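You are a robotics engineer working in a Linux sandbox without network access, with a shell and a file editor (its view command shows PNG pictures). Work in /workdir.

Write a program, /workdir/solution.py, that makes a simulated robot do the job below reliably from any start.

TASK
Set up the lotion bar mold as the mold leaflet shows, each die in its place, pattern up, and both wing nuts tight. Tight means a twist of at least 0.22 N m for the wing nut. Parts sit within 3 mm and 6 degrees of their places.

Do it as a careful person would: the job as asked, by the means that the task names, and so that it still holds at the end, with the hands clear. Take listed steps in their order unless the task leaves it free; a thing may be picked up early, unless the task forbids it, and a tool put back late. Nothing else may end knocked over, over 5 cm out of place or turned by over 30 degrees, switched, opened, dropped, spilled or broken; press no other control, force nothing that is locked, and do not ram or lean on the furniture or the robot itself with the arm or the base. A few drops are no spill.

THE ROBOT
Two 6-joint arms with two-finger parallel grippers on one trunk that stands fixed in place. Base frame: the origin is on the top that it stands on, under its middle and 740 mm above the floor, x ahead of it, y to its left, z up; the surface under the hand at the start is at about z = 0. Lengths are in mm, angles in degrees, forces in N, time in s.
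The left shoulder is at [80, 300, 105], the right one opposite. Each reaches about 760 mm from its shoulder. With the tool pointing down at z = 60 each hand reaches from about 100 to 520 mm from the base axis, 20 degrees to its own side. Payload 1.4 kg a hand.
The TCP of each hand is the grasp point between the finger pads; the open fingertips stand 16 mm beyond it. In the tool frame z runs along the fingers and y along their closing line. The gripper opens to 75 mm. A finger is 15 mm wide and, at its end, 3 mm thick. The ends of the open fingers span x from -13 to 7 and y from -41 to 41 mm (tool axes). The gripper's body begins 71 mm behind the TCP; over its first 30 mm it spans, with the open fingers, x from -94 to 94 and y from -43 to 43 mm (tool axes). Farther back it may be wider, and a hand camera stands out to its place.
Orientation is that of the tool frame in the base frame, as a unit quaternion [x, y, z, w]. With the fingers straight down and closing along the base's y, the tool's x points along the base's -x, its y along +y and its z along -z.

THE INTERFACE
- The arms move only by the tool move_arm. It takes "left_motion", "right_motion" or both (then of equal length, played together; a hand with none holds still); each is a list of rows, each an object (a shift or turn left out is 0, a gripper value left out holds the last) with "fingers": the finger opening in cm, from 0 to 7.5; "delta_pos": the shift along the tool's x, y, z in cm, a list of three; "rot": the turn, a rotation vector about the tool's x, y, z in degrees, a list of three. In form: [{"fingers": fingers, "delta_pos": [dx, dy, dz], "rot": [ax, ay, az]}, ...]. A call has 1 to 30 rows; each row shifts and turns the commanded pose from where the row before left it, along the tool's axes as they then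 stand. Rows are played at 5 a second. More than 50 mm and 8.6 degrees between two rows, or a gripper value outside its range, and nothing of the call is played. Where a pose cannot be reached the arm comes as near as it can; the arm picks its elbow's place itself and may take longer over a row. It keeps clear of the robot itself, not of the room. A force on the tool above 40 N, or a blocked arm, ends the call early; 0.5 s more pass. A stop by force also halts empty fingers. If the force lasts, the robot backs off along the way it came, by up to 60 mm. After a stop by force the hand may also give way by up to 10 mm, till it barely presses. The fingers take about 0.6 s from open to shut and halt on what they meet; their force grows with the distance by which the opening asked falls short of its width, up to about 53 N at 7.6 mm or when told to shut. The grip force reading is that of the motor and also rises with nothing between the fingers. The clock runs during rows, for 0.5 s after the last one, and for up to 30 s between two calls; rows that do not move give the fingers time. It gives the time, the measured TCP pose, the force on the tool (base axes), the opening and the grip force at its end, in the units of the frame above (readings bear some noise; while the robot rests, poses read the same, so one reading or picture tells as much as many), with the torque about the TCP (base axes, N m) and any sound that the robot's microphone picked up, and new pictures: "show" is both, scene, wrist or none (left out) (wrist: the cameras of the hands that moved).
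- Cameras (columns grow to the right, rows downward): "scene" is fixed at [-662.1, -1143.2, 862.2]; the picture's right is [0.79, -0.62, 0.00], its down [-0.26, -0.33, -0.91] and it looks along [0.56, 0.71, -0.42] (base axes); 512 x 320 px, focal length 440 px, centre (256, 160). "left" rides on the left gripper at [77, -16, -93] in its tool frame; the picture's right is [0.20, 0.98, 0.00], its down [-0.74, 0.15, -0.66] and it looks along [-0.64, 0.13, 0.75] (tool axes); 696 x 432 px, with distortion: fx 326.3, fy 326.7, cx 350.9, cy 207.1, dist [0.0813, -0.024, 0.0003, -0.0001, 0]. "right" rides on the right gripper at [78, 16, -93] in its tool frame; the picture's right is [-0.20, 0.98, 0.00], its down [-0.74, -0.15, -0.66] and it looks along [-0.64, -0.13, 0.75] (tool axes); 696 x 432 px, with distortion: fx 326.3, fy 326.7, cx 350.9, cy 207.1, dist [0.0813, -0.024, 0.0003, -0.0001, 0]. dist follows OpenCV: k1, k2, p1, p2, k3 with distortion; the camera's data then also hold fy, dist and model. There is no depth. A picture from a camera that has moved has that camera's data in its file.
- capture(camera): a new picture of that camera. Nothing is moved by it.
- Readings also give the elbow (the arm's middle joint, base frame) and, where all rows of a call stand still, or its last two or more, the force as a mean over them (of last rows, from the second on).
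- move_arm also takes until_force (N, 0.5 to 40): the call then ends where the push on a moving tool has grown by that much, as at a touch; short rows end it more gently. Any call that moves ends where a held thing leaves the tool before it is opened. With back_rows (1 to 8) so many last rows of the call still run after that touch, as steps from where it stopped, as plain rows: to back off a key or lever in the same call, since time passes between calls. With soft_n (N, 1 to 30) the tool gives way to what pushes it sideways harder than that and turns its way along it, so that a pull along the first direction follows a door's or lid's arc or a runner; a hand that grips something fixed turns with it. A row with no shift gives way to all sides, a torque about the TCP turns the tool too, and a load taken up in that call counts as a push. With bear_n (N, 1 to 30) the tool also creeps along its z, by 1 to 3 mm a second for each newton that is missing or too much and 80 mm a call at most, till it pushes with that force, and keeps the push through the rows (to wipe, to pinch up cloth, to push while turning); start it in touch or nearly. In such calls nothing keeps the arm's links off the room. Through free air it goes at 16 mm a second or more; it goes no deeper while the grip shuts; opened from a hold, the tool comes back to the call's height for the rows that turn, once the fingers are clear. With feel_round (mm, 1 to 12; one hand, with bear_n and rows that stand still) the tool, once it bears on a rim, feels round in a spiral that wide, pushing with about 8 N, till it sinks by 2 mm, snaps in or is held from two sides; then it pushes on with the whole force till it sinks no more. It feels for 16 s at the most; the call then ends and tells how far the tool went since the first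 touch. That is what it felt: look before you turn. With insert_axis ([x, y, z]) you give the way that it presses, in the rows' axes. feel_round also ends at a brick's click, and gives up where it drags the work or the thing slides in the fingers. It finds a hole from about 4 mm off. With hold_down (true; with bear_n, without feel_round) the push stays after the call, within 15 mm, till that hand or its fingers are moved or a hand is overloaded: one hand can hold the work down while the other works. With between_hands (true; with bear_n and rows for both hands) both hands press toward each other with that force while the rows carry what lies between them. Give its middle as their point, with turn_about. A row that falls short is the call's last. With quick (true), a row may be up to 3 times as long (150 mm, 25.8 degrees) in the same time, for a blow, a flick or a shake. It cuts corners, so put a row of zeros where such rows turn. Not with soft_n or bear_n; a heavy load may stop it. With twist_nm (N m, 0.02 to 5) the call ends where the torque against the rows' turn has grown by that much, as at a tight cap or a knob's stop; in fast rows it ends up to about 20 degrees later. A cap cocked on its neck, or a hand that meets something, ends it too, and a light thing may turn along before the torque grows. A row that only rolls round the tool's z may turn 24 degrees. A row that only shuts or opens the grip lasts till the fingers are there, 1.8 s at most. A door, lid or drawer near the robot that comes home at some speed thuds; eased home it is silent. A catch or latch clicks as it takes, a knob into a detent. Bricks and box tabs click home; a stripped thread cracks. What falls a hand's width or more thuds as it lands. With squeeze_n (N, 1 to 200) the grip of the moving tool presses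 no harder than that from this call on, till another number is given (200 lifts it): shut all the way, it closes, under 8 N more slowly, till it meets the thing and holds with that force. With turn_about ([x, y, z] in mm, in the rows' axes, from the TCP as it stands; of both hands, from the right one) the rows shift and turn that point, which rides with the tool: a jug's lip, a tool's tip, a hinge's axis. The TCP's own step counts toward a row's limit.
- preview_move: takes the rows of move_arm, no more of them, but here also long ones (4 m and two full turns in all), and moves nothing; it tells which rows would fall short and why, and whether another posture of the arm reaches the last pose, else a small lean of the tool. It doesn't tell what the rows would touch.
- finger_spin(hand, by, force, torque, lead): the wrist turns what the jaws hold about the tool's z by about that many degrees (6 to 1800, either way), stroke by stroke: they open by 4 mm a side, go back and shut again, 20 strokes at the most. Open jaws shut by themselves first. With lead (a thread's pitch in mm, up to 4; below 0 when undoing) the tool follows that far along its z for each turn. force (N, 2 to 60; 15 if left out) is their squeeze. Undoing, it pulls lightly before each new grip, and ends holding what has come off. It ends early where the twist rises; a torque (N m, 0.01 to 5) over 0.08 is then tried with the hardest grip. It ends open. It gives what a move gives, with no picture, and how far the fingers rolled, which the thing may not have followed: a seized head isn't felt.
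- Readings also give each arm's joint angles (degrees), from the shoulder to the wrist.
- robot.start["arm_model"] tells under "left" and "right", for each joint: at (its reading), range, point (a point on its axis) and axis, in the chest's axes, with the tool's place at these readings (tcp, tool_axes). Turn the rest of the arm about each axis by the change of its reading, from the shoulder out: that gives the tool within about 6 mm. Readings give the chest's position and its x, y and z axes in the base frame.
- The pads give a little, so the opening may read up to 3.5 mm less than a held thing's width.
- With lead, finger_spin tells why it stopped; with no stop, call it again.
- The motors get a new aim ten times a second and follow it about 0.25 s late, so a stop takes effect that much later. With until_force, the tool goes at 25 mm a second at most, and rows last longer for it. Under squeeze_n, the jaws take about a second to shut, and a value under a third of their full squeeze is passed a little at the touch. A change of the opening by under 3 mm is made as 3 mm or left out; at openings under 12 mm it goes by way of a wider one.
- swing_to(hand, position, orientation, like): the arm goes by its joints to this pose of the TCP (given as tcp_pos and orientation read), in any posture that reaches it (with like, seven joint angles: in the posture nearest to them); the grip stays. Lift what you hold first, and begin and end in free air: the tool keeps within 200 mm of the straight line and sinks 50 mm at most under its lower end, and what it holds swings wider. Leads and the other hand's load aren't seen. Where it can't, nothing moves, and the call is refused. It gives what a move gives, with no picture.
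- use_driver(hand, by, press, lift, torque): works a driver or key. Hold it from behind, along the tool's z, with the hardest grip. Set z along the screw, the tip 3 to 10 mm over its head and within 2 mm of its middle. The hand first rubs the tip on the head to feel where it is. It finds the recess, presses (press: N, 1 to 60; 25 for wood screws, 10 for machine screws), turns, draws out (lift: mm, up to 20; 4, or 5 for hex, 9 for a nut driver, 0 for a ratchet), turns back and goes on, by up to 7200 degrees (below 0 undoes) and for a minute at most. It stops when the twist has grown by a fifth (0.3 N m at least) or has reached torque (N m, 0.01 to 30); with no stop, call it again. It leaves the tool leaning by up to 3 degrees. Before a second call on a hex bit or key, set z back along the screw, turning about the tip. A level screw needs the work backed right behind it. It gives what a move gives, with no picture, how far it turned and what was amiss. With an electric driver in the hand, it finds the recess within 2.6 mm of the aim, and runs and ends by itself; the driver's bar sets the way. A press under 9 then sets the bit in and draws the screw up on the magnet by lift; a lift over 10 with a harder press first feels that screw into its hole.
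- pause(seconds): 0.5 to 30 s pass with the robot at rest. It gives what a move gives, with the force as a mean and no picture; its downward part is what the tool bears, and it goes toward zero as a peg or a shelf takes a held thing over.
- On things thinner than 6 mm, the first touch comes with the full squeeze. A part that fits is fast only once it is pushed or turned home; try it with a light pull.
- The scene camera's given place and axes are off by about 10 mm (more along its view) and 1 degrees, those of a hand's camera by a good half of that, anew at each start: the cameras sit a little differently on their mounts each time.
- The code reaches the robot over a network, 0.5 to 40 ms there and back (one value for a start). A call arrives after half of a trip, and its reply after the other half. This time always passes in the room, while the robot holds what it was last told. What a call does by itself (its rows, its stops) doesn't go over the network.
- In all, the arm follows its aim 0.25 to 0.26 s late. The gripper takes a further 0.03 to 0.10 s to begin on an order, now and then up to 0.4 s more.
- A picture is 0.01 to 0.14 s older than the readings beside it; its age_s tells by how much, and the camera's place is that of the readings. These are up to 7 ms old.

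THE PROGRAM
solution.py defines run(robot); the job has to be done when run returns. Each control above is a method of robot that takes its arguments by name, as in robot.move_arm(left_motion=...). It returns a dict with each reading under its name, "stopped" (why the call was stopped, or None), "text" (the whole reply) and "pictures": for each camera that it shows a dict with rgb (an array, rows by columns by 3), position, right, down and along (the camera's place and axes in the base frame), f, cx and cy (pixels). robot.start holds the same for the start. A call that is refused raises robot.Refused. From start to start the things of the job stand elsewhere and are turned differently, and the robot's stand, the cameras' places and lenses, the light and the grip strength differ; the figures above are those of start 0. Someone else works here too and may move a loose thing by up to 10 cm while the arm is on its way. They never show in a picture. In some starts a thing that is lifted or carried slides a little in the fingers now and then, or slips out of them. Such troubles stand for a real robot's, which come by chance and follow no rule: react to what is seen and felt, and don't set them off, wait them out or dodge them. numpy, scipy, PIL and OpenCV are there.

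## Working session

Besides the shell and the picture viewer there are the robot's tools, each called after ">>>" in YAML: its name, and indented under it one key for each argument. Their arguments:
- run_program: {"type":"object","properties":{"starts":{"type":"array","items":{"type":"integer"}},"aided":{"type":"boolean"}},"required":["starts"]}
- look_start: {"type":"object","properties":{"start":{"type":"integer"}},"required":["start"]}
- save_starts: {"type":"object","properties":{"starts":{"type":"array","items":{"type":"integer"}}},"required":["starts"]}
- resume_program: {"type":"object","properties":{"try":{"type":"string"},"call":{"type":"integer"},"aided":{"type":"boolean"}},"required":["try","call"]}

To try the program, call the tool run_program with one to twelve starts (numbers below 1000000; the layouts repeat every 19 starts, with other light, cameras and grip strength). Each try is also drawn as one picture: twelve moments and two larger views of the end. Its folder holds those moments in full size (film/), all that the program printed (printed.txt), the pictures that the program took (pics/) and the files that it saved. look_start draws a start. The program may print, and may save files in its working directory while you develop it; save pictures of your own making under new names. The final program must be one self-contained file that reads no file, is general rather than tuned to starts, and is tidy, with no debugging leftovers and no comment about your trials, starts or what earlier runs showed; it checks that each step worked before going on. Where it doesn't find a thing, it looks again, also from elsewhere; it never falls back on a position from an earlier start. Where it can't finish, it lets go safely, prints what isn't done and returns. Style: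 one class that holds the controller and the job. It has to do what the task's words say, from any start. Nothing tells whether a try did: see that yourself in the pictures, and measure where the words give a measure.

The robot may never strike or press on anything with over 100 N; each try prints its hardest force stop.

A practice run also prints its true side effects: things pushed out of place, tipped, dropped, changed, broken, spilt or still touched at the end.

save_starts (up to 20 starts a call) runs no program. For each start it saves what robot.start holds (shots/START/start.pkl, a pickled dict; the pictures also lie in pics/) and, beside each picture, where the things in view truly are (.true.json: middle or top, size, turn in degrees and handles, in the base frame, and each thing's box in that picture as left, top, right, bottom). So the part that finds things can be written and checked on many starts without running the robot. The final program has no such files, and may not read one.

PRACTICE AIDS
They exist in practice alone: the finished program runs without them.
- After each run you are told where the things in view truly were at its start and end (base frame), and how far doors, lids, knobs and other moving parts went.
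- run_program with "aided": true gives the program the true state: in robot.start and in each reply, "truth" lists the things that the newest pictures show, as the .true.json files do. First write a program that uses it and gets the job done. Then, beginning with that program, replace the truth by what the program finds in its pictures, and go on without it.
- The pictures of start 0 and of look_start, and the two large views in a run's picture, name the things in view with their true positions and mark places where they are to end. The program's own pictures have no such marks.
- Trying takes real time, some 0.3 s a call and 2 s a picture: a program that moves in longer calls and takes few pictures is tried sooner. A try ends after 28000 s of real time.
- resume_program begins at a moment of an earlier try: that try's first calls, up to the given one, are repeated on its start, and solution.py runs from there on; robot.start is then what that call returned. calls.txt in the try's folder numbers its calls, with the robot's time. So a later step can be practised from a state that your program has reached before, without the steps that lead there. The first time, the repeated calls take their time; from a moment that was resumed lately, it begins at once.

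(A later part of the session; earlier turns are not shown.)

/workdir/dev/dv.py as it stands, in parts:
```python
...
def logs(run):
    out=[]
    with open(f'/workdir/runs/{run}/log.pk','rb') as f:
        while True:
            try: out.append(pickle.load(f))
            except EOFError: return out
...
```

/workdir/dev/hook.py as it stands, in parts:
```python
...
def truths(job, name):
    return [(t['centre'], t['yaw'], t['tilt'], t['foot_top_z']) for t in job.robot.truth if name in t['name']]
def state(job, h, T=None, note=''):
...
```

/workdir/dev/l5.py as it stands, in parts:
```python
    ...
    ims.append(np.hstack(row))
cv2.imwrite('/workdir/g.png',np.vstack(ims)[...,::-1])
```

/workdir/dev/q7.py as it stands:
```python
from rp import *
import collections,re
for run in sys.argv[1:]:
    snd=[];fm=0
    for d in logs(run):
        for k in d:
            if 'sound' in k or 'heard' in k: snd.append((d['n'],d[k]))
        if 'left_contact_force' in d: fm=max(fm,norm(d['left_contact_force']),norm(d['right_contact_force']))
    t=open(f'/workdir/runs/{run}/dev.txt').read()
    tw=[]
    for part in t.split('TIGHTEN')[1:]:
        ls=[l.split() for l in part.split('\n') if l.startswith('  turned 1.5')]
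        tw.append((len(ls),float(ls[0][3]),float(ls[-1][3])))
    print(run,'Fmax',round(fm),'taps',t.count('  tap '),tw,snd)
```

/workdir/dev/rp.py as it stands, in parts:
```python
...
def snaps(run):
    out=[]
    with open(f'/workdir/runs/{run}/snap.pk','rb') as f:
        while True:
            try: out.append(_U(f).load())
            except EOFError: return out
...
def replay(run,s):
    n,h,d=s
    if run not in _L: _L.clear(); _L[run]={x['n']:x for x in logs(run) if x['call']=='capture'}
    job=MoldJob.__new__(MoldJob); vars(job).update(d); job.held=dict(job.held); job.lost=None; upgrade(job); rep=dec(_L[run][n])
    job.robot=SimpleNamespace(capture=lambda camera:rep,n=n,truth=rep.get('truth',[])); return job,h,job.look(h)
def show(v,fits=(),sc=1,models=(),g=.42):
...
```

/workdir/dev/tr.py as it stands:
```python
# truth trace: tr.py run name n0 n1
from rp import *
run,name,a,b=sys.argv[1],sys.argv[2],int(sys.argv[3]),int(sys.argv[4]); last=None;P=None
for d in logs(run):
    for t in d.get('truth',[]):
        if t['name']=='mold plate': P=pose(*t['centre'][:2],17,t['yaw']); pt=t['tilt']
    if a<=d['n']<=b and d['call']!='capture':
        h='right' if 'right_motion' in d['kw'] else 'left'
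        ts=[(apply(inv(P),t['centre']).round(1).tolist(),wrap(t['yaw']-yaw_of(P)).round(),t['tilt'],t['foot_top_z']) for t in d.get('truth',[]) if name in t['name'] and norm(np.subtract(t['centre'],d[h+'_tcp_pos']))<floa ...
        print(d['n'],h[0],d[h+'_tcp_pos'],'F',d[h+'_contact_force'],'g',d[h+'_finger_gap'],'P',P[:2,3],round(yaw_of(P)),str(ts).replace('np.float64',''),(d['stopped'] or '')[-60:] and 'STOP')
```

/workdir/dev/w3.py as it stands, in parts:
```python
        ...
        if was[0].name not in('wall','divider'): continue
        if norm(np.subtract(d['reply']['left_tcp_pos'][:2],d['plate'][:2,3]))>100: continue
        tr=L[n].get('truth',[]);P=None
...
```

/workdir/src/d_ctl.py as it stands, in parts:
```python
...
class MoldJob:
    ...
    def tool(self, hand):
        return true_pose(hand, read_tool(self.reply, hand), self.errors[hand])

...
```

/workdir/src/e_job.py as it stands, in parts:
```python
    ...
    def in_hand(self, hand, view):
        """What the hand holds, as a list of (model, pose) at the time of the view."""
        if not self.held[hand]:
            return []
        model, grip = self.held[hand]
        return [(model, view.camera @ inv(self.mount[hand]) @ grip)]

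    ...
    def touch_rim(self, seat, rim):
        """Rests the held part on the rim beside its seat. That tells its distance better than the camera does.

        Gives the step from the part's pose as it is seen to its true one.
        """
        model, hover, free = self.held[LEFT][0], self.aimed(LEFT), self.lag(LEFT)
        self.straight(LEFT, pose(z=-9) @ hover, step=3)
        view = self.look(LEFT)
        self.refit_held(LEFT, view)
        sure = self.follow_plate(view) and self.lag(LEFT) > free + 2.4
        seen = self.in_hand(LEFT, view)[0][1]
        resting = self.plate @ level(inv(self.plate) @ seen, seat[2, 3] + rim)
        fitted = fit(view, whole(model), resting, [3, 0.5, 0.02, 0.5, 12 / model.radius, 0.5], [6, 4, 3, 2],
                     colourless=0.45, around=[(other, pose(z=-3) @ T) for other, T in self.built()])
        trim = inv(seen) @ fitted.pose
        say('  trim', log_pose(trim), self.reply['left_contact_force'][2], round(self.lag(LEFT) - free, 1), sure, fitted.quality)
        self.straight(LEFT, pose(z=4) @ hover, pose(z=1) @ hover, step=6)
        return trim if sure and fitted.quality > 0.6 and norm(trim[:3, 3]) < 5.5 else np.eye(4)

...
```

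>>> run_program:
  starts: [51,52,57,58,60,61,66,67,68,69]
  aided: true

```text
start 51: the program ran to its end; ended at 1440 s after 1106 calls; force stops 0; side effects: none; picture: runs/048_start51/film.png
truly, at the start (base frame, mm): mold plate middle [342.0, 95.0, 43.0], turned -39.0 degrees; honeycomb die middle [249.0, -224.0, 12.0], turned -86.0 degrees; flower die middle [255.0, -312.0, 12.0], turned -86.0 degrees; leaf die middle [243.0, -137.0, 12.0], turned -86.0 degrees; grooved side wall middle [247.0, 435.0, 28.0], turned -75.0 degrees; grooved side wall middle [315.0, 453.0, 28.0], turned -75.0 degrees; divider middle [402.0, -115.0, 25.0], turned -86.0 degrees; divider middle [407.0, -181.0, 25.0], turned -86.0 degrees; divider middle [411.0, -246.0, 25.0], turned -86.0 degrees; divider middle [416.0, -312.0, 25.0], turned -86.0 degrees; clamp frame middle [402.0, 475.0, 19.0], turned -75.0 degrees; wing nut middle [321.0, -169.0, 16.0], turned -86.0 degrees; wing nut middle [327.0, -269.0, 16.0], turned -86.0 degrees; mold die tray middle [329.0, -219.0, 7.0], turned -86.0 degrees; mold wall tray middle [329.0, 456.0, 8.0], turned -75.0 degrees; mold leaflet middle [623.0, 322.0, 133.0], turned -88.0 degrees
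truly, at the end (base frame, mm): mold plate middle [370.0, 163.0, 43.0], turned -110.0 degrees; honeycomb die middle [389.0, 215.0, 24.0], turned 70.0 degrees; flower die middle [370.0, 163.0, 24.0], turned 70.0 degrees; leaf die middle [350.0, 110.0, 24.0], turned -111.0 degrees; grooved side wall middle [347.0, 171.0, 34.0], turned -110.0 degrees; grooved side wall middle [392.0, 155.0, 34.0], turned 70.0 degrees; divider middle [340.0, 84.0, 37.0], turned 70.0 degrees; divider middle [360.0, 136.0, 37.0], turned 70.0 degrees; divider middle [379.0, 189.0, 37.0], turned 69.0 degrees; clamp frame middle [370.0, 163.0, 61.0], turned -110.0 degrees; wing nut middle [331.0, 59.0, 75.0], turned -70.0 degrees; wing nut middle [408.0, 266.0, 75.0], turned 106.0 degrees; mold die tray middle [329.0, -219.0, 7.0], turned -86.0 degrees; mold wall tray middle [329.0, 456.0, 8.0], turned -75.0 degrees; mold leaflet middle [623.0, 322.0, 133.0], turned -88.0 degrees; stick leaflet middle [637.0, -120.0, 133.0], turned -90.0 degrees
The mold is set up and both wing nuts are tight.

start 52: the program ran to its end; ended at 1373 s after 1073 calls; force stops 0; side effects: none; picture: runs/048_start52/film.png
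truly, at the start (base frame, mm): mold plate middle [319.0, 139.0, 43.0], turned -145.0 degrees; honeycomb die middle [279.0, -142.0, 12.0], turned -91.0 degrees; flower die middle [278.0, -230.0, 12.0], turned -91.0 degrees; leaf die middle [280.0, -54.0, 12.0], turned -91.0 degrees; grooved side wall middle [230.0, 424.0, 28.0], turned -73.0 degrees; grooved side wall middle [297.0, 444.0, 28.0], turned -73.0 degrees; divider middle [440.0, -44.0, 25.0], turned -91.0 degrees; divider middle [439.0, -110.0, 25.0], turned -91.0 degrees; divider middle [439.0, -176.0, 25.0], turned -91.0 degrees; divider middle [438.0, -242.0, 25.0], turned -91.0 degrees; clamp frame middle [383.0, 469.0, 19.0], turned -73.0 degrees; wing nut middle [354.0, -92.0, 16.0], turned -91.0 degrees; wing nut middle [353.0, -192.0, 16.0], turned -91.0 degrees; mold die tray middle [359.0, -142.0, 7.0], turned -91.0 degrees; mold wall tray middle [311.0, 448.0, 8.0], turned -73.0 degrees; mold leaflet middle [605.0, 450.0, 133.0], turned -89.0 degrees
truly, at the end (base frame, mm): mold plate middle [290.0, 161.0, 43.0], turned -129.0 degrees; honeycomb die middle [324.0, 205.0, 24.0], turned 51.0 degrees; flower die middle [289.0, 161.0, 24.0], turned -129.0 degrees; leaf die middle [255.0, 117.0, 24.0], turned -129.0 degrees; grooved side wall middle [271.0, 176.0, 34.0], turned -129.0 degrees; grooved side wall middle [308.0, 147.0, 34.0], turned 51.0 degrees; divider middle [272.0, 140.0, 37.0], turned 52.0 degrees; divider middle [307.0, 183.0, 37.0], turned 52.0 degrees; divider middle [342.0, 226.0, 37.0], turned 51.0 degrees; clamp frame middle [290.0, 162.0, 61.0], turned -129.0 degrees; wing nut middle [221.0, 76.0, 75.0], turned -87.0 degrees; wing nut middle [359.0, 247.0, 75.0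], turned -97.0 degrees; mold wall tray middle [311.0, 448.0, 8.0], turned -73.0 degrees; mold die tray middle [359.0, -142.0, 7.0], turned -91.0 degrees; mold leaflet middle [605.0, 450.0, 133.0], turned -89.0 degrees; stick leaflet middle [637.0, -70.0, 133.0], turned -90.0 degrees
The mold is set up and both wing nuts are tight.

start 57: the program ran to its end; ended at 1323 s after 1038 calls; force stops 0; side effects: none; picture: runs/048_start57/film.png
truly, at the start (base frame, mm): mold plate middle [310.0, 244.0, 43.0], turned -21.0 degrees; honeycomb die middle [242.0, -175.0, 12.0], turned -74.0 degrees; flower die middle [266.0, -259.0, 12.0], turned -74.0 degrees; leaf die middle [218.0, -90.0, 12.0], turned -74.0 degrees; grooved side wall middle [251.0, 583.0, 28.0], turned -112.0 degrees; grooved side wall middle [316.0, 557.0, 28.0], turned -112.0 degrees; divider middle [369.0, -36.0, 25.0], turned -74.0 degrees; divider middle [387.0, -99.0, 25.0], turned -74.0 degrees; divider middle [405.0, -163.0, 25.0], turned -74.0 degrees; divider middle [423.0, -226.0, 25.0], turned -74.0 degrees; clamp frame middle [400.0, 523.0, 19.0], turned -112.0 degrees; wing nut middle [300.0, -106.0, 16.0], turned -74.0 degrees; wing nut middle [327.0, -202.0, 16.0], turned -74.0 degrees; mold die tray middle [319.0, -153.0, 7.0], turned -74.0 degrees; mold wall tray middle [330.0, 552.0, 8.0], turned -112.0 degrees; mold leaflet middle [625.0, 495.0, 133.0], turned -90.0 degrees
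truly, at the end (base frame, mm): mold plate middle [281.0, 221.0, 43.0], turned 64.0 degrees; honeycomb die middle [257.0, 171.0, 24.0], turned -116.0 degrees; flower die middle [281.0, 221.0, 24.0], turned -116.0 degrees; leaf die middle [305.0, 272.0, 24.0], turned 64.0 degrees; grooved side wall middle [302.0, 211.0, 34.0], turned 64.0 degrees; grooved side wall middle [260.0, 232.0, 34.0], turned -116.0 degrees; divider middle [245.0, 146.0, 37.0], turned 64.0 degrees; clamp frame middle [281.0, 222.0, 61.0], turned -116.0 degrees; wing nut middle [234.0, 122.0, 75.0], turned -85.0 degrees; mold die tray middle [319.0, -153.0, 7.0], turned -74.0 degrees; mold wall tray middle [330.0, 551.0, 8.0], turned -112.0 degrees; mold leaflet middle [625.0, 495.0, 133.0], turned -90.0 degrees; stick leaflet middle [637.0, -20.0, 133.0], turned -90.0 degrees
The mold is set up and both wing nuts are tight.

start 58: the program ran to its end; ended at 1318 s after 1012 calls; force stops 0; side effects: none; picture: runs/048_start58/film.png
truly, at the start (base frame, mm): mold plate middle [293.0, 201.0, 43.0], turned 55.0 degrees; honeycomb die middle [230.0, -126.0, 12.0], turned -85.0 degrees; flower die middle [238.0, -213.0, 12.0], turned -85.0 degrees; leaf die middle [222.0, -38.0, 12.0], turned -85.0 degrees; grooved side wall middle [290.0, 531.0, 28.0], turned -86.0 degrees; grooved side wall middle [360.0, 536.0, 28.0], turned -86.0 degrees; divider middle [380.0, -13.0, 25.0], turned -85.0 degrees; divider middle [386.0, -78.0, 25.0], turned -85.0 degrees; divider middle [392.0, -144.0, 25.0], turned -85.0 degrees; divider middle [398.0, -210.0, 25.0], turned -85.0 degrees; clamp frame middle [450.0, 543.0, 19.0], turned -86.0 degrees; wing nut middle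 [300.0, -69.0, 16.0], turned -85.0 degrees; wing nut middle [309.0, -169.0, 16.0], turned -85.0 degrees; mold die tray middle [309.0, -118.0, 7.0], turned -85.0 degrees; mold leaflet middle [637.0, 430.0, 133.0], turned -90.0 degrees; mold wall tray middle [375.0, 537.0, 8.0], turned -86.0 degrees
truly, at the end (base frame, mm): mold plate middle [311.0, 193.0, 43.0], turned 44.0 degrees; honeycomb die middle [270.0, 154.0, 24.0], turned -137.0 degrees; flower die middle [311.0, 192.0, 24.0], turned 44.0 degrees; leaf die middle [351.0, 231.0, 24.0], turned 44.0 degrees; grooved side wall middle [327.0, 176.0, 34.0], turned 44.0 degrees; grooved side wall middle [294.0, 210.0, 34.0], turned -136.0 degrees; divider middle [331.0, 212.0, 37.0], turned 43.0 degrees; divider middle [290.0, 173.0, 37.0], turned 44.0 degrees; divider middle [371.0, 250.0, 37.0], turned 43.0 degrees; clamp frame middle [310.0, 193.0, 61.0], turned -136.0 degrees; wing nut middle [390.0, 269.0, 75.0], turned -97.0 degrees; wing nut middle [231.0, 117.0, 75.0], turned -139.0 degrees; mold die tray middle [309.0, -119.0, 7.0], turned -85.0 degrees; mold wall tray middle [375.0, 537.0, 8.0], turned -86.0 degrees; mold leaflet middle [637.0, 430.0, 133.0], turned -90.0 degrees; stick leaflet middle [637.0, -20.0, 133.0], turned -90.0 degrees
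The mold is set up and both wing nuts are tight.

start 60: the program ran to its end; ended at 1357 s after 1062 calls; force stops 0; side effects: none; picture: runs/048_start60/film.png
truly, at the start (base frame, mm): mold plate middle [334.0, 129.0, 43.0], turned 22.0 degrees; honeycomb die middle [219.0, -239.0, 12.0], turned -89.0 degrees; flower die middle [221.0, -327.0, 12.0], turned -89.0 degrees; leaf die middle [217.0, -151.0, 12.0], turned -89.0 degrees; grooved side wall middle [260.0, 481.0, 28.0], turned -108.0 degrees; grooved side wall middle [326.0, 459.0, 28.0], turned -108.0 degrees; divider middle [377.0, -137.0, 25.0], turned -89.0 degrees; divider middle [378.0, -203.0, 25.0], turned -89.0 degrees; divider middle [380.0, -269.0, 25.0], turned -89.0 degrees; divider middle [381.0, -335.0, 25.0], turned -89.0 degrees; clamp frame middle [411.0, 431.0, 19.0], turned -108.0 degrees; wing nut middle [293.0, -187.0, 16.0], turned -89.0 degrees; wing nut middle [295.0, -287.0, 16.0], turned -89.0 degrees; mold die tray middle [299.0, -237.0, 7.0], turned -89.0 degrees; mold wall tray middle [340.0, 454.0, 8.0], turned -108.0 degrees; mold leaflet middle [637.0, 330.0, 133.0], turned -90.0 degrees
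truly, at the end (base frame, mm): mold plate middle [297.0, 168.0, 43.0], turned 47.0 degrees; honeycomb die middle [259.0, 128.0, 24.0], turned -133.0 degrees; flower die middle [297.0, 169.0, 24.0], turned -133.0 degrees; leaf die middle [336.0, 209.0, 24.0], turned 46.0 degrees; grooved side wall middle [314.0, 152.0, 34.0], turned 47.0 degrees; grooved side wall middle [280.0, 185.0, 34.0], turned -133.0 degrees; divider middle [240.0, 107.0, 37.0], turned 47.0 degrees; divider middle [278.0, 148.0, 37.0], turned 47.0 degrees; clamp frame middle [297.0, 169.0, 61.0], turned -133.0 degrees; wing nut middle [373.0, 248.0, 75.0], turned 83.0 degrees; wing nut middle [222.0, 88.0, 75.0], turned 76.0 degrees; mold die tray middle [299.0, -237.0, 7.0], turned -89.0 degrees; mold wall tray middle [340.0, 456.0, 8.0], turned -108.0 degrees; mold leaflet middle [637.0, 330.0, 133.0], turned -90.0 degrees; stick leaflet middle [637.0, -120.0, 133.0], turned -90.0 degrees
The mold is set up and both wing nuts are tight.

start 61: the program ran to its end; ended at 1617 s after 1226 calls; force stops 0; side effects: none; picture: runs/048_start61/film.png
truly, at the start (base frame, mm): mold plate middle [338.0, 135.0, 43.0], turned -155.0 degrees; honeycomb die middle [270.0, -210.0, 12.0], turned -78.0 degrees; flower die middle [289.0, -296.0, 12.0], turned -78.0 degrees; leaf die middle [251.0, -124.0, 12.0], turned -78.0 degrees; grooved side wall middle [254.0, 434.0, 28.0], turned -68.0 degrees; grooved side wall middle [319.0, 460.0, 28.0], turned -68.0 degrees; divider middle [405.0, -79.0, 25.0], turned -78.0 degrees; divider middle [419.0, -143.0, 25.0], turned -78.0 degrees; divider middle [433.0, -208.0, 25.0], turned -78.0 degrees; divider middle [447.0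, -272.0, 25.0], turned -78.0 degrees; clamp frame middle [403.0, 494.0, 19.0], turned -68.0 degrees; wing nut middle [332.0, -145.0, 16.0], turned -78.0 degrees; wing nut middle [354.0, -243.0, 16.0], turned -78.0 degrees; mold die tray middle [348.0, -193.0, 7.0], turned -78.0 degrees; mold wall tray middle [333.0, 466.0, 8.0], turned -68.0 degrees; mold leaflet middle [637.0, 330.0, 133.0], turned -90.0 degrees
truly, at the end (base frame, mm): mold plate middle [314.0, 183.0, 43.0], turned -132.0 degrees; honeycomb die middle [351.0, 225.0, 24.0], turned 47.0 degrees; flower die middle [314.0, 183.0, 24.0], turned -133.0 degrees; leaf die middle [276.0, 142.0, 24.0], turned -132.0 degrees; grooved side wall middle [331.0, 167.0, 34.0], turned -132.0 degrees; grooved side wall middle [296.0, 199.0, 34.0], turned -132.0 degrees; divider middle [370.0, 245.0, 37.0], turned 48.0 degrees; clamp frame middle [313.0, 184.0, 61.0], turned -132.0 degrees; wing nut middle [240.0, 102.0, 75.0], turned -91.0 degrees; wing nut middle [388.0, 265.0, 75.0], turned 79.0 degrees; mold die tray middle [348.0, -193.0, 7.0], turned -78.0 degrees; mold wall tray middle [333.0, 466.0, 8.0], turned -68.0 degrees; mold leaflet middle [637.0, 330.0, 133.0], turned -90.0 degrees; stick leaflet middle [637.0, -120.0, 133.0], turned -90.0 degrees
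The mold is set up and both wing nuts are tight.

start 66: the program ran to its end; ended at 1753 s after 1287 calls; force stops 0; side effects: none; picture: runs/048_start66/film.png
truly, at the start (base frame, mm): mold plate middle [359.0, 164.0, 43.0], turned 27.0 degrees; honeycomb die middle [259.0, -165.0, 12.0], turned -74.0 degrees; flower die middle [283.0, -250.0, 12.0], turned -74.0 degrees; leaf die middle [236.0, -81.0, 12.0], turned -74.0 degrees; grooved side wall middle [271.0, 470.0, 28.0], turned -84.0 degrees; grooved side wall middle [341.0, 477.0, 28.0], turned -84.0 degrees; divider middle [387.0, -27.0, 25.0], turned -74.0 degrees; divider middle [404.0, -90.0, 25.0], turned -74.0 degrees; divider middle [422.0, -154.0, 25.0], turned -74.0 degrees; divider middle [440.0, -217.0, 25.0], turned -74.0 degrees; clamp frame middle [430.0, 487.0, 19.0], turned -84.0 degrees; wing nut middle [318.0, -97.0, 16.0], turned -74.0 degrees; wing nut middle [345.0, -193.0, 16.0], turned -74.0 degrees; mold die tray middle [336.0, -144.0, 7.0], turned -74.0 degrees; mold wall tray middle [356.0, 479.0, 8.0], turned -84.0 degrees; mold leaflet middle [627.0, 374.0, 133.0], turned -92.0 degrees
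truly, at the end (base frame, mm): mold plate middle [332.0, 185.0, 43.0], turned 55.0 degrees; honeycomb die middle [300.0, 140.0, 24.0], turned 55.0 degrees; flower die middle [332.0, 185.0, 24.0], turned -125.0 degrees; leaf die middle [364.0, 231.0, 24.0], turned 55.0 degrees; grooved side wall middle [351.0, 172.0, 34.0], turned 55.0 degrees; grooved side wall middle [313.0, 198.0, 34.0], turned -125.0 degrees; divider middle [284.0, 116.0, 37.0], turned 55.0 degrees; clamp frame middle [331.0, 185.0, 61.0], turned -125.0 degrees; wing nut middle [395.0, 276.0, 75.0], turned -105.0 degrees; wing nut middle [269.0, 95.0, 75.0], turned 84.0 degrees; mold wall tray middle [356.0, 479.0, 8.0], turned -84.0 degrees; mold die tray middle [337.0, -144.0, 7.0], turned -74.0 degrees; mold leaflet middle [627.0, 374.0, 133.0], turned -92.0 degrees; stick leaflet middle [637.0, -70.0, 133.0], turned -90.0 degrees
The mold is set up and both wing nuts are tight.

start 67: the program ran to its end; ended at 1375 s after 1064 calls; force stops 1, the hardest at 40 N; side effects: none; picture: runs/048_start67/film.png
truly, at the start (base frame, mm): mold plate middle [377.0, 133.0, 43.0], turned 34.0 degrees; honeycomb die middle [237.0, -183.0, 12.0], turned -94.0 degrees; flower die middle [232.0, -270.0, 12.0], turned -94.0 degrees; leaf die middle [243.0, -95.0, 12.0], turned -94.0 degrees; grooved side wall middle [220.0, 506.0, 28.0], turned -91.0 degrees; grooved side wall middle [290.0, 504.0, 28.0], turned -91.0 degrees; divider middle [403.0, -94.0, 25.0], turned -94.0 degrees; divider middle [399.0, -159.0, 25.0], turned -94.0 degrees; divider middle [395.0, -225.0, 25.0], turned -94.0 degrees; divider middle [391.0, -291.0, 25.0], turned -94.0 degrees; clamp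 frame middle [380.0, 502.0, 19.0], turned -91.0 degrees; wing nut middle [315.0, -137.0, 16.0], turned -94.0 degrees; wing nut middle [309.0, -237.0, 16.0], turned -94.0 degrees; mold die tray middle [317.0, -188.0, 7.0], turned -94.0 degrees; mold leaflet middle [637.0, 380.0, 133.0], turned -90.0 degrees; mold wall tray middle [305.0, 504.0, 8.0], turned -91.0 degrees
truly, at the end (base frame, mm): mold plate middle [358.0, 197.0, 43.0], turned 60.0 degrees; honeycomb die middle [331.0, 148.0, 24.0], turned -119.0 degrees; flower die middle [358.0, 197.0, 24.0], turned 60.0 degrees; leaf die middle [386.0, 246.0, 24.0], turned 60.0 degrees; grooved side wall middle [378.0, 185.0, 34.0], turned 60.0 degrees; grooved side wall middle [338.0, 209.0, 34.0], turned -120.0 degrees; divider middle [317.0, 124.0, 37.0], turned 60.0 degrees; divider middle [344.0, 172.0, 37.0], turned 60.0 degrees; clamp frame middle [358.0, 197.0, 61.0], turned -120.0 degrees; wing nut middle [413.0, 292.0, 75.0], turned -94.0 degrees; wing nut middle [304.0, 101.0, 75.0], turned -100.0 degrees; mold die tray middle [317.0, -188.0, 7.0], turned -94.0 degrees; mold wall tray middle [305.0, 504.0, 8.0], turned -91.0 degrees; mold leaflet middle [637.0, 380.0, 133.0], turned -90.0 degrees; stick leaflet middle [637.0, -70.0, 133.0], turned -90.0 degrees
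The mold is set up and both wing nuts are tight.

start 68: the program ran to its end; ended at 1491 s after 1149 calls; force stops 0; side effects: none; picture: runs/048_start68/film.png
truly, at the start (base frame, mm): mold plate middle [337.0, 156.0, 43.0], turned -158.0 degrees; honeycomb die middle [261.0, -197.0, 12.0], turned -109.0 degrees; flower die middle [232.0, -280.0, 12.0], turned -109.0 degrees; grooved side wall middle [225.0, 457.0, 28.0], turned -102.0 degrees; grooved side wall middle [293.0, 442.0, 28.0], turned -102.0 degrees; divider middle [445.0, -157.0, 25.0], turned -109.0 degrees; divider middle [423.0, -219.0, 25.0], turned -109.0 degrees; divider middle [401.0, -281.0, 25.0], turned -109.0 degrees; divider middle [379.0, -344.0, 25.0], turned -109.0 degrees; clamp frame middle [381.0, 423.0, 19.0], turned -102.0 degrees; wing nut middle [349.0, -175.0, 16.0], turned -109.0 degrees; wing nut middle [315.0, -269.0, 16.0], turned -109.0 degrees; mold die tray middle [337.0, -224.0, 7.0], turned -109.0 degrees; mold wall tray middle [308.0, 439.0, 8.0], turned -102.0 degrees; mold leaflet middle [599.0, 395.0, 133.0], turned -92.0 degrees; stick leaflet middle [637.0, -120.0, 133.0], turned -90.0 degrees
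truly, at the end (base frame, mm): mold plate middle [335.0, 142.0, 43.0], turned -128.0 degrees; honeycomb die middle [369.0, 187.0, 24.0], turned 52.0 degrees; grooved side wall middle [316.0, 157.0, 34.0], turned -128.0 degrees; grooved side wall middle [353.0, 128.0, 34.0], turned -128.0 degrees; divider middle [387.0, 208.0, 37.0], turned 52.0 degrees; clamp frame middle [335.0, 143.0, 61.0], turned -128.0 degrees; wing nut middle [403.0, 229.0, 75.0], turned 76.0 degrees; mold die tray middle [337.0, -224.0, 7.0], turned -109.0 degrees; mold wall tray middle [308.0, 439.0, 8.0], turned -102.0 degrees; mold leaflet middle [599.0, 395.0, 133.0], turned -92.0 degrees; stick leaflet middle [637.0, -120.0, 133.0], turned -90.0 degrees
The mold is set up and both wing nuts are tight.

start 69: the program ran to its end; ended at 1369 s after 1046 calls; force stops 0; side effects: none; picture: runs/048_start69/film.png
truly, at the start (base frame, mm): mold plate middle [371.0, 174.0, 43.0], turned -164.0 degrees; honeycomb die middle [266.0, -92.0, 12.0], turned -99.0 degrees; flower die middle [252.0, -179.0, 12.0], turned -99.0 degrees; leaf die middle [279.0, -5.0, 12.0], turned -99.0 degrees; grooved side wall middle [248.0, 603.0, 28.0], turned -117.0 degrees; divider middle [439.0, -19.0, 25.0], turned -99.0 degrees; divider middle [429.0, -84.0, 25.0], turned -99.0 degrees; divider middle [419.0, -149.0, 25.0], turned -99.0 degrees; divider middle [408.0, -215.0, 25.0], turned -99.0 degrees; clamp frame middle [390.0, 529.0, 19.0], turned -117.0 degrees; wing nut middle [347.0, -54.0, 16.0], turned -99.0 degrees; wing nut middle [332.0, -153.0, 16.0], turned -99.0 degrees; mold die tray middle [345.0, -104.0, 7.0], turned -99.0 degrees; mold leaflet middle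 [625.0, 458.0, 133.0], turned -89.0 degrees; mold wall tray middle [324.0, 564.0, 8.0], turned -117.0 degrees; stick leaflet middle [637.0, -20.0, 133.0], turned -90.0 degrees
truly, at the end (base frame, mm): mold plate middle [330.0, 208.0, 43.0], turned -125.0 degrees; honeycomb die middle [362.0, 254.0, 24.0], turned 55.0 degrees; flower die middle [329.0, 208.0, 24.0], turned 55.0 degrees; leaf die middle [298.0, 162.0, 24.0], turned -125.0 degrees; grooved side wall middle [349.0, 195.0, 34.0], turned 55.0 degrees; grooved side wall middle [310.0, 222.0, 34.0], turned -125.0 degrees; divider middle [346.0, 231.0, 37.0], turned 55.0 degrees; divider middle [314.0, 185.0, 37.0], turned 55.0 degrees; divider middle [378.0, 277.0, 37.0], turned 55.0 degrees; clamp frame middle [329.0, 209.0, 61.0], turned -125.0 degrees; wing nut middle [267.0, 118.0, 75.0], turned -87.0 degrees; wing nut middle [393.0, 298.0, 75.0], turned -87.0 degrees; mold die tray middle [345.0, -105.0, 7.0], turned -99.0 degrees; mold wall tray middle [315.0, 583.0, 8.0], turned -123.0 degrees; mold leaflet middle [625.0, 458.0, 133.0], turned -89.0 degrees; stick leaflet middle [637.0, -20.0, 133.0], turned -90.0 degrees
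The mold is set up and both wing nuts are tight.
```

```bash
cd /workdir && grep "TROUBLE\|LEANING\|STRAY\|HALT.*force\|Traceback\|^MB" runs/048_*/dev.txt | cut -c1-220; cd dev; python3 q7.py $(cd ../runs; ls -d 048_*) 2>&1 | cut -c1-260
```

```text
runs/048_start51/dev.txt:MB 247
runs/048_start52/dev.txt:MB 248
runs/048_start57/dev.txt:MB 247
runs/048_start58/dev.txt:MB 248
runs/048_start60/dev.txt:MB 248
runs/048_start61/dev.txt:TROUBLE 341 the wall has slipped out of the left hand
runs/048_start61/dev.txt:TROUBLE 356 the wall has slipped out of the left hand
runs/048_start61/dev.txt:STRAY 366 left [244.76 443.34  13.63] [ 0.02 -0.92  0.4 ] [([231.0, 446.0, 17.0], -68.0, 107, [5.0, 29.0])]
runs/048_start61/dev.txt:STRAY 386 left [277.06 459.67  11.55] [0.01 0.97 0.26] [([265.0, 460.0, 16.0], -68.0, 75, [5.0, 28.0])]
runs/048_start61/dev.txt:TROUBLE 442 the wall has slipped out of the left hand
runs/048_start61/dev.txt:STRAY 452 left [159.07  -3.74   7.15] [-0.01  1.    0.02] [([146.0, -2.0, 6.0], -26.0, 90, [0.0, 11.0])]
runs/048_start61/dev.txt:MB 247
runs/048_start66/dev.txt:TROUBLE 371 the wall has slipped out of the left hand
runs/048_start66/dev.txt:STRAY 381 left [317.8  469.88  16.31] [-0.01  0.95  0.33] [([314.0, 470.0, 15.0], -84.0, 102, [5.0, 25.0])]
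runs/048_start66/dev.txt:STRAY 631 left [213.63  21.57   3.03] [-0.04  1.    0.04] [([209.0, 20.0, 3.0], 158.0, 90, [0.0, 6.0])]
runs/048_start66/dev.txt:STRAY 674 left [216.15  57.41   0.53] [0.02 1.   0.02] [([211.0, 55.0, 3.0], -160.0, 90, [0.0, 6.0])]
runs/048_start66/dev.txt:MB 246
runs/048_start67/dev.txt:HALT 442 right stopped in row 1 (right hand): the force on the tool passed its limit at 40 N (the readings are from after the stop); the commanded pose is now the measured one []
runs/048_start67/dev.txt:MB 248
runs/048_start68/dev.txt:TROUBLE 236 the green die has slipped out of the right hand
runs/048_start68/dev.txt:TROUBLE 357 the wall has slipped out of the left hand
runs/048_start68/dev.txt:STRAY 367 left [259.26 443.06   9.76] [-0.02  0.99  0.15] [([254.0, 439.0, 15.0], -100.0, 80, [5.0, 25.0])]
runs/048_start68/dev.txt:TROUBLE 423 there is no room to set the wall down
runs/048_start68/dev.txt:HALT 424 right stopped in row 2 (right hand): the force on the tool changed by as much as was asked; the commanded pose now lies on the row's line, as far along as the tool got []
runs/048_start68/dev.txt:MB 246
runs/048_start69/dev.txt:MB 246
048_start51 Fmax 24 taps 14 [(17, 0.23, 0.66), (18, 0.13, 0.64), (4, 0.34, 0.86)] []
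048_start52 Fmax 19 taps 15 [(17, 0.09, 0.68), (16, 0.16, 0.63), (8, 0.18, 0.82)] []
048_start57 Fmax 20 taps 13 [(14, 0.27, 0.59), (18, 0.25, 0.75), (6, 0.3, 0.83)] []
048_start58 Fmax 18 taps 14 [(15, 0.15, 0.79), (10, 0.19, 0.56), (12, 0.27, 0.81)] []
048_start60 Fmax 20 taps 13 [(12, 0.29, 0.66), (5, 0.31, 0.85), (7, 0.12, 0.86)] []
048_start61 Fmax 22 taps 14 [(12, 0.02, 0.61), (14, -0.05, 0.66), (7, 0.2, 0.83)] []
048_start66 Fmax 17 taps 14 [(13, 0.29, 0.7), (10, 0.21, 0.74), (8, 0.25, 0.9)] []
048_start67 Fmax 24 taps 14 [(7, 0.38, 0.82), (17, 0.19, 0.84), (6, 0.26, 0.91)] []
048_start68 Fmax 18 taps 13 [(15, 0.31, 0.68), (11, 0.26, 0.75), (8, 0.29, 0.86)] [(236, 'thud')]
048_start69 Fmax 20 taps 14 [(13, 0.16, 0.69), (18, 0.15, 0.73), (7, 0.13, 0.81)] []
```

```bash
cd /workdir/dev && cat > m3.py <<'E'
from rp import *
for run in '048_start61','048_start66','048_start68':
    last={}
    for d in logs(run):
        if d['n']<760:
            ts=[(t['name'][-7:],t['centre'],t['yaw'],t['tilt']) for t in d.get('truth',[]) if t['name'].endswith(('side wall','divider'))]
            for t in ts:
                if t[3]>150: last[t[0]]=(d['n'],t)
    print(run,last)
run='048_start69';p=None
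for d in logs(run):
    for t in d.get('truth',[]):
        if t['name']=='mold wall tray' and (p is None or norm(np.subtract(t['centre'],p))>1.5): p=t['centre']; print(d['n'],p,t['yaw'],d['left_tcp_pos'],d['left_contact_force'])
E
python3 m3.py; for a in "61 336 342" "61 351 357" "61 437 443" "66 366 372" "68 352 358"; do set -- $a; echo == $1; python3 tr.py 048_start$1 "side wall" $2 $3 70 | cut -c1-190; done
```

```text
048_start61 {'de wall': (759, ('de wall', [333.0, 168.0, 34.0], -128.0, 180))}
048_start66 {'divider': (663, ('divider', [191.0, 48.0, 21.0], 20.0, 175))}
048_start68 {'de wall': (759, ('de wall', [355.0, 127.0, 34.0], -123.0, 180))}
0 [324.0, 564.0, 8.0] -117.0 [398.6, 297.6, 131.5] [-0.3, -0.2, 0.2]
75 [322.0, 566.0, 8.0] -118.0 [395.3, 338.4, 35.6] [10.6, -6.6, 2.5]
76 [315.0, 583.0, 8.0] -123.0 [376.7, 352.4, 34.0] [8.3, -0.4, -2.5]
== 61
336 l [235.5, 471.9, 52.9] F [1.8, -0.5, -0.8] g 36.0 P [314. 182.] -129 [([-158.1, -205.2, 11.0], (61.0), 0, [5.0, 51.0])] 
337 l [235.5, 471.8, 52.9] F [0.6, -0.1, -0.3] g 10.2 P [314. 182.] -129 [([-158.1, -205.2, 11.0], (61.0), 1, [5.0, 51.0])] 
339 l [235.3, 471.4, 71.9] F [0.1, -0.3, -1.7] g 10.2 P [314. 182.] -129 [([-157.3, -204.6, 30.0], (61.0), 0, [24.0, 70.0])] 
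341 l [235.9, 473.0, 139.9] F [-1.0, -0.1, -1.6] g 0.0 P [314. 182.] -129 [] STOP
342 l [298.8, 195.4, 151.9] F [-3.0, 1.5, -2.5] g 0.0 P [314. 182.] -129 [] 
== 61
351 l [264.7, 401.5, 50.4] F [0.6, 0.0, 0.1] g 36.0 P [314. 182.] -129 [([-168.4, -222.6, 11.0], (61.0), 0, [5.0, 51.0])] 
352 l [265.4, 400.9, 49.5] F [0.8, 1.7, 1.2] g 10.2 P [314. 182.] -129 [([-167.8, -223.4, 11.0], (61.0), 0, [5.0, 51.0])] 
354 l [265.1, 401.6, 71.6] F [-1.0, 0.0, -1.8] g 10.2 P [314. 182.] -129 [([-168.4, -222.6, 33.0], (61.0), 0, [27.0, 73.0])] 
356 l [265.2, 402.2, 129.3] F [0.2, -2.0, -1.8] g 0.0 P [314. 182.] -129 [] STOP
357 l [298.9, 196.2, 150.9] F [0.5, -0.7, 0.1] g 0.0 P [314. 182.] -129 [] 
== 61
437 l [158.9, 32.4, 51.9] F [-0.3, 0.4, -0.2] g 35.9 P [314. 182.] -129 [([211.5, 16.9, 6.0], (113.0), 180, [0.0, 46.0])] 
438 l [159.0, 31.3, 53.1] F [0.2, 1.8, -0.6] g 10.2 P [314. 182.] -129 [([211.5, 16.9, 6.0], (113.0), 180, [0.0, 46.0])] 
440 l [159.4, 33.8, 73.2] F [1.2, -2.1, -1.2] g 10.2 P [314. 182.] -129 [([210.6, 14.8, 26.0], (113.0), 180, [20.0, 66.0])] 
442 l [159.6, 33.2, 149.0] F [0.0, -1.3, -1.1] g 0.0 P [314. 182.] -129 [] STOP
443 l [299.5, 198.1, 151.3] F [1.1, 0.0, 0.5] g 0.0 P [314. 182.] -129 [] 
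== 66
366 l [348.1, 425.9, 49.9] F [1.7, 0.7, 1.3] g 35.9 P [335. 184.] 60 [([256.7, 141.3, 11.0], (-144.0), 0, [5.0, 51.0])] 
367 l [347.9, 425.9, 49.9] F [-0.2, 0.0, 1.3] g 10.5 P [335. 184.] 60 [([256.2, 142.2, 11.0], (-144.0), 1, [5.0, 51.0])] 
369 l [348.4, 425.0, 71.7] F [-0.5, -0.8, -2.8] g 10.5 P [335. 184.] 60 [([256.7, 141.3, 32.0], (-144.0), 1, [26.0, 73.0])] 
371 l [349.0, 424.6, 148.2] F [-1.5, -1.6, -2.0] g 0.0 P [335. 184.] 60 [] STOP
372 l [316.9, 194.5, 149.9] F [-0.5, 0.2, -0.5] g 0.0 P [335. 184.] 60 [] 
== 68
352 l [289.3, 395.6, 51.5] F [0.5, 0.7, -1.1] g 36.0 P [335. 140.] -123 [([-230.4, -199.7, 11.0], (21.0), 0, [5.0, 51.0])] 
353 l [288.8, 395.3, 52.3] F [1.2, 0.1, 1.2] g 10.2 P [335. 140.] -123 [([-230.4, -199.7, 11.0], (21.0), 1, [5.0, 51.0])] 
355 l [289.1, 394.3, 67.6] F [0.0, 0.2, -2.2] g 10.2 P [335. 140.] -123 [([-230.1, -198.3, 26.0], (20.0), 1, [20.0, 67.0])] 
357 l [290.8, 393.7, 144.4] F [-2.3, -0.1, -1.8] g 0.0 P [335. 140.] -123 [] STOP
358 l [316.3, 150.9, 150.0] F [2.6, -1.3, 1.0] g 0.0 P [335. 140.] -123 [] 
```

```bash
cd /workdir && grep -B7 "STRAY 631" runs/048_start66/dev.txt | cut -c1-180; grep -B9 -A3 "HALT 442" runs/048_start67/dev.txt | cut -c1-180; sed -n '/STRAY 367/,/got/p' runs/048_start68/dev.txt | grep -v "   plate"| cut -c1-170
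```

```text
   held  1.0 1.0 [ 0.   -0.1  -0.3  -0.08 -0.54  0.11] 5.1
   held  1.0 1.0 [-0.01 -0.07 -0.16  0.13  0.36 -0.02] 5.1
   footprint 61 0.0
lowered 2.8 n 614 pos [192.25  31.02  51.17] lag [-0.68  0.8  -8.58  0.25  0.04 -0.22] F [0.2 0.1 0.8] M [ 0.02 -0.01  0.  ] gap 5.1 51.5 
   spot divider 0.81 1.0 [ 432.2  -152.58    2.57] [ 429.23 -149.77    4.8 ] 14.0
   spot divider 0.97 0.88 [ 432.02 -153.27    0.8 ] [ 426.56 -150.48    4.11] 14.9
   locate [np.float64(0.18), np.float64(0.15), np.float64(0.86), np.float64(0.86), np.float64(0.17), np.float64(0.15), np.float64(0.87), np.float64(0.87)]
STRAY 631 left [213.63  21.57   3.03] [-0.04  1.    0.04] [([209.0, 20.0, 3.0], 158.0, 90, [0.0, 6.0])]
   plate 1.0 1.0 0.32 [-3.21 -0.75 -0.56 -0.14  0.39 -0.14] plate
  seated 0.93 1.0 [-0.42  0.02 -1.81 -0.01 -0.42 -0.07]
CHECKPOINT 431 at6 t 529.8
===== divider
   spot divider 0.94 0.53 [383.54 -89.84   2.24] [380.57 -92.35   4.88] -4.8
   spot divider 0.86 1.0 [ 371.8  -290.27    2.23] [ 368.62 -290.1     4.84] -2.5
   spot divider 0.87 1.0 [ 371.64 -292.69    2.86] [ 370.4  -292.28    4.65] -4.1
   spot divider 0.99 0.51 [ 379.64 -157.88    4.43] [ 379.5  -158.      4.63] -4.5
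at part n 441 pos [ 365.87 -292.45   47.53] lag [ 0.01 -0.49  0.47  0.34  0.13  0.28] F [-3.   0.7 -1. ] M [-0.01 -0.01  0.  ] gap 27.5 0.1 
HALT 442 right stopped in row 1 (right hand): the force on the tool passed its limit at 40 N (the readings are from after the stop); the commanded pose is now the measured one []
gripped n 442 pos [ 366.35 -290.94   48.57] lag [-0.36  1.05 -0.57 -0.13  0.05  0.16] F [ 2.5 -0.6  0.6] M [-0.01 -0.02  0.06] gap 5.1 54.0 stopped in row 1 (right hand): the force
   held fresh 0.91 1.0 [ 0.82 -0.25  0.03  0.06  0.08 -0.19] 5.1
   held  0.91 1.0 [-0.04 -0.01 -0.02 -0.06 -0.29  0.13] 4.9
STRAY 367 left [259.26 443.06   9.76] [-0.02  0.99  0.15] [([254.0, 439.0, 15.0], -100.0, 80, [5.0, 25.0])]
  tumble 1 [ 0.    0.15 -0.99] [ 0.02  0.   -1.  ] [ 0.  1. -0.] 46
lowered 3.0 n 376 pos [261.72 443.7   25.21] lag [-1.07 -0.16 -3.11  0.08 -0.19  0.08] F [-0.6  2.   9.7] M [-0.05 -0.33  0.06] gap 68.8 0.1 
grabbed n 378 pos [261.21 444.09  24.89] lag [-1.37  0.36 -2.7  -0.1   0.25 -0.05] F [1.8 1.2 3.2] M [ 0.05  0.06 -0.01] gap 45.5 59.8 
   held sought
   held fresh 0.36 0.54 [ 4.95 -0.04  0.2   0.17  4.11  0.4 ] 45.5
   held sought
   held  0.43 0.31 [ 0.06  0.56  1.88 -0.05 -0.66  1.33] 45.5
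  pass 0.72 [-23.07   2.02   0.06  -6.25   4.88  -0.73]
taken n 388 pos [160.28 -13.15 178.31] lag [-0.24  0.07 -0.04  0.05  0.26  0.04] F [ 0.  -0.2  0.6] M [-0.03 -0.02 -0.07] gap 10.2 59.8 
   held sought
   held fresh 0.4 0.5 [ 1.83  0.16 -0.18  0.11  0.14  0.22] 10.2
   held sought
   held  0.4 0.44 [-0.16  0.34 -2.04  0.01 -6.45  0.45] 10.2
   footprint 21 3.5625
lowered 3.2 n 399 pos [ 174.25 -108.3    54.6 ] lag [  0.54   0.04 -12.6    0.21  -0.02  -0.05] F [ 0.2  1.9 10.6] M [-0.39  0.13  0.  ] gap 10.2 59.9 
   held sought
   held  0.49 0.29 [-0.   -0.16  7.52  0.35 -5.39 -0.15] 10.2
   footprint 20 0.0
lowered 2.9 n 410 pos [169.33  -3.2   54.98] lag [  0.34   0.38 -12.98   0.25   0.27   0.07] F [-1.7  5.8 16.9] M [-0.69  0.08 -0.06] gap 10.2 59.8 
   held sought
   held  0.44 0.25 [-0.02  0.17  5.26  0.01  3.36  0.41] 10.2
   footprint 21 3.3216758
lowered 4.1 n 422 pos [203.92 -97.07  51.63] lag [ 1.96  0.86 -9.63  0.08  0.86 -0.13] F [-3.3 -1.1 11.2] M [-0.1  -0.2  -0.02] gap 10.2 60.1 
TROUBLE 423 there is no room to set the wall down
HALT 424 right stopped in row 2 (right hand): the force on the tool changed by as much as was asked; the commanded pose now lies on the row's line, as far along as the to
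```

```bash
cd /workdir/dev && cat > m4.py <<'E'
from rp import *
import rp
rp.say=lambda *a:None
run='048_start68';ims=[]
L={d['n']:d for d in logs(run) if 360<=d['n']<=400}
for s in snaps(run):
    if 364<=s[0]<=397:
        job,h,v=replay(run,s)
        im=show(v,(),1,job.in_hand(h,v))[::-1,::-1].copy(); cv2.putText(im,f'{s[0]} {h}',(5,25),0,.8,(255,255,0),2); ims.append(cv2.resize(im,None,fx=.72,fy=.72,interpolation=cv2.INTER_AREA))
        print(s[0],h,[(t['centre'],t['yaw'],t['tilt'],t['foot_top_z']) for t in L[s[0]].get('truth',[]) if 'side wall' in t['name']], job.tool(h)[:3,3])
ims+=[0*ims[0]]*(-len(ims)%3)
cv2.imwrite('/workdir/g.png',np.vstack([np.hstack(ims[k:k+3]) for k in range(0,len(ims),3)])[...,::-1])
E
python3 m4.py
```

```text
365 left [([315.0, 153.0, 34.0], -123.0, 0, [11.0, 57.0]), ([254.0, 439.0, 15.0], -100.0, 80, [5.0, 25.0])] [230.42 414.45 169.92]
367 left [([315.0, 153.0, 34.0], -123.0, 0, [11.0, 57.0]), ([254.0, 439.0, 15.0], -100.0, 80, [5.0, 25.0])] [231.09 414.68 170.21]
380 left [([315.0, 153.0, 34.0], -123.0, 0, [11.0, 57.0]), ([249.0, 410.0, 52.0], -102.0, 90, [47.0, 58.0])] [261.6  444.15  67.46]
383 left [([315.0, 153.0, 34.0], -123.0, 0, [11.0, 57.0]), ([213.0, -3.0, 154.0], 179.0, 142, [130.0, 178.0])] [248.74  11.05 167.59]
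385 right [([315.0, 153.0, 34.0], -123.0, 0, [11.0, 57.0]), ([213.0, -3.0, 154.0], 179.0, 142, [130.0, 178.0])] [177.88 -46.2  199.37]
392 right [([315.0, 153.0, 34.0], -123.0, 0, [11.0, 57.0]), ([213.0, -3.0, 154.0], 180.0, 142, [130.0, 179.0])] [160.27 -13.18 178.12]
395 right [([315.0, 153.0, 34.0], -123.0, 0, [11.0, 57.0]), ([173.0, -53.0, 72.0], -95.0, 175, [42.0, 102.0])] [ 172.74 -107.91   96.71]
```

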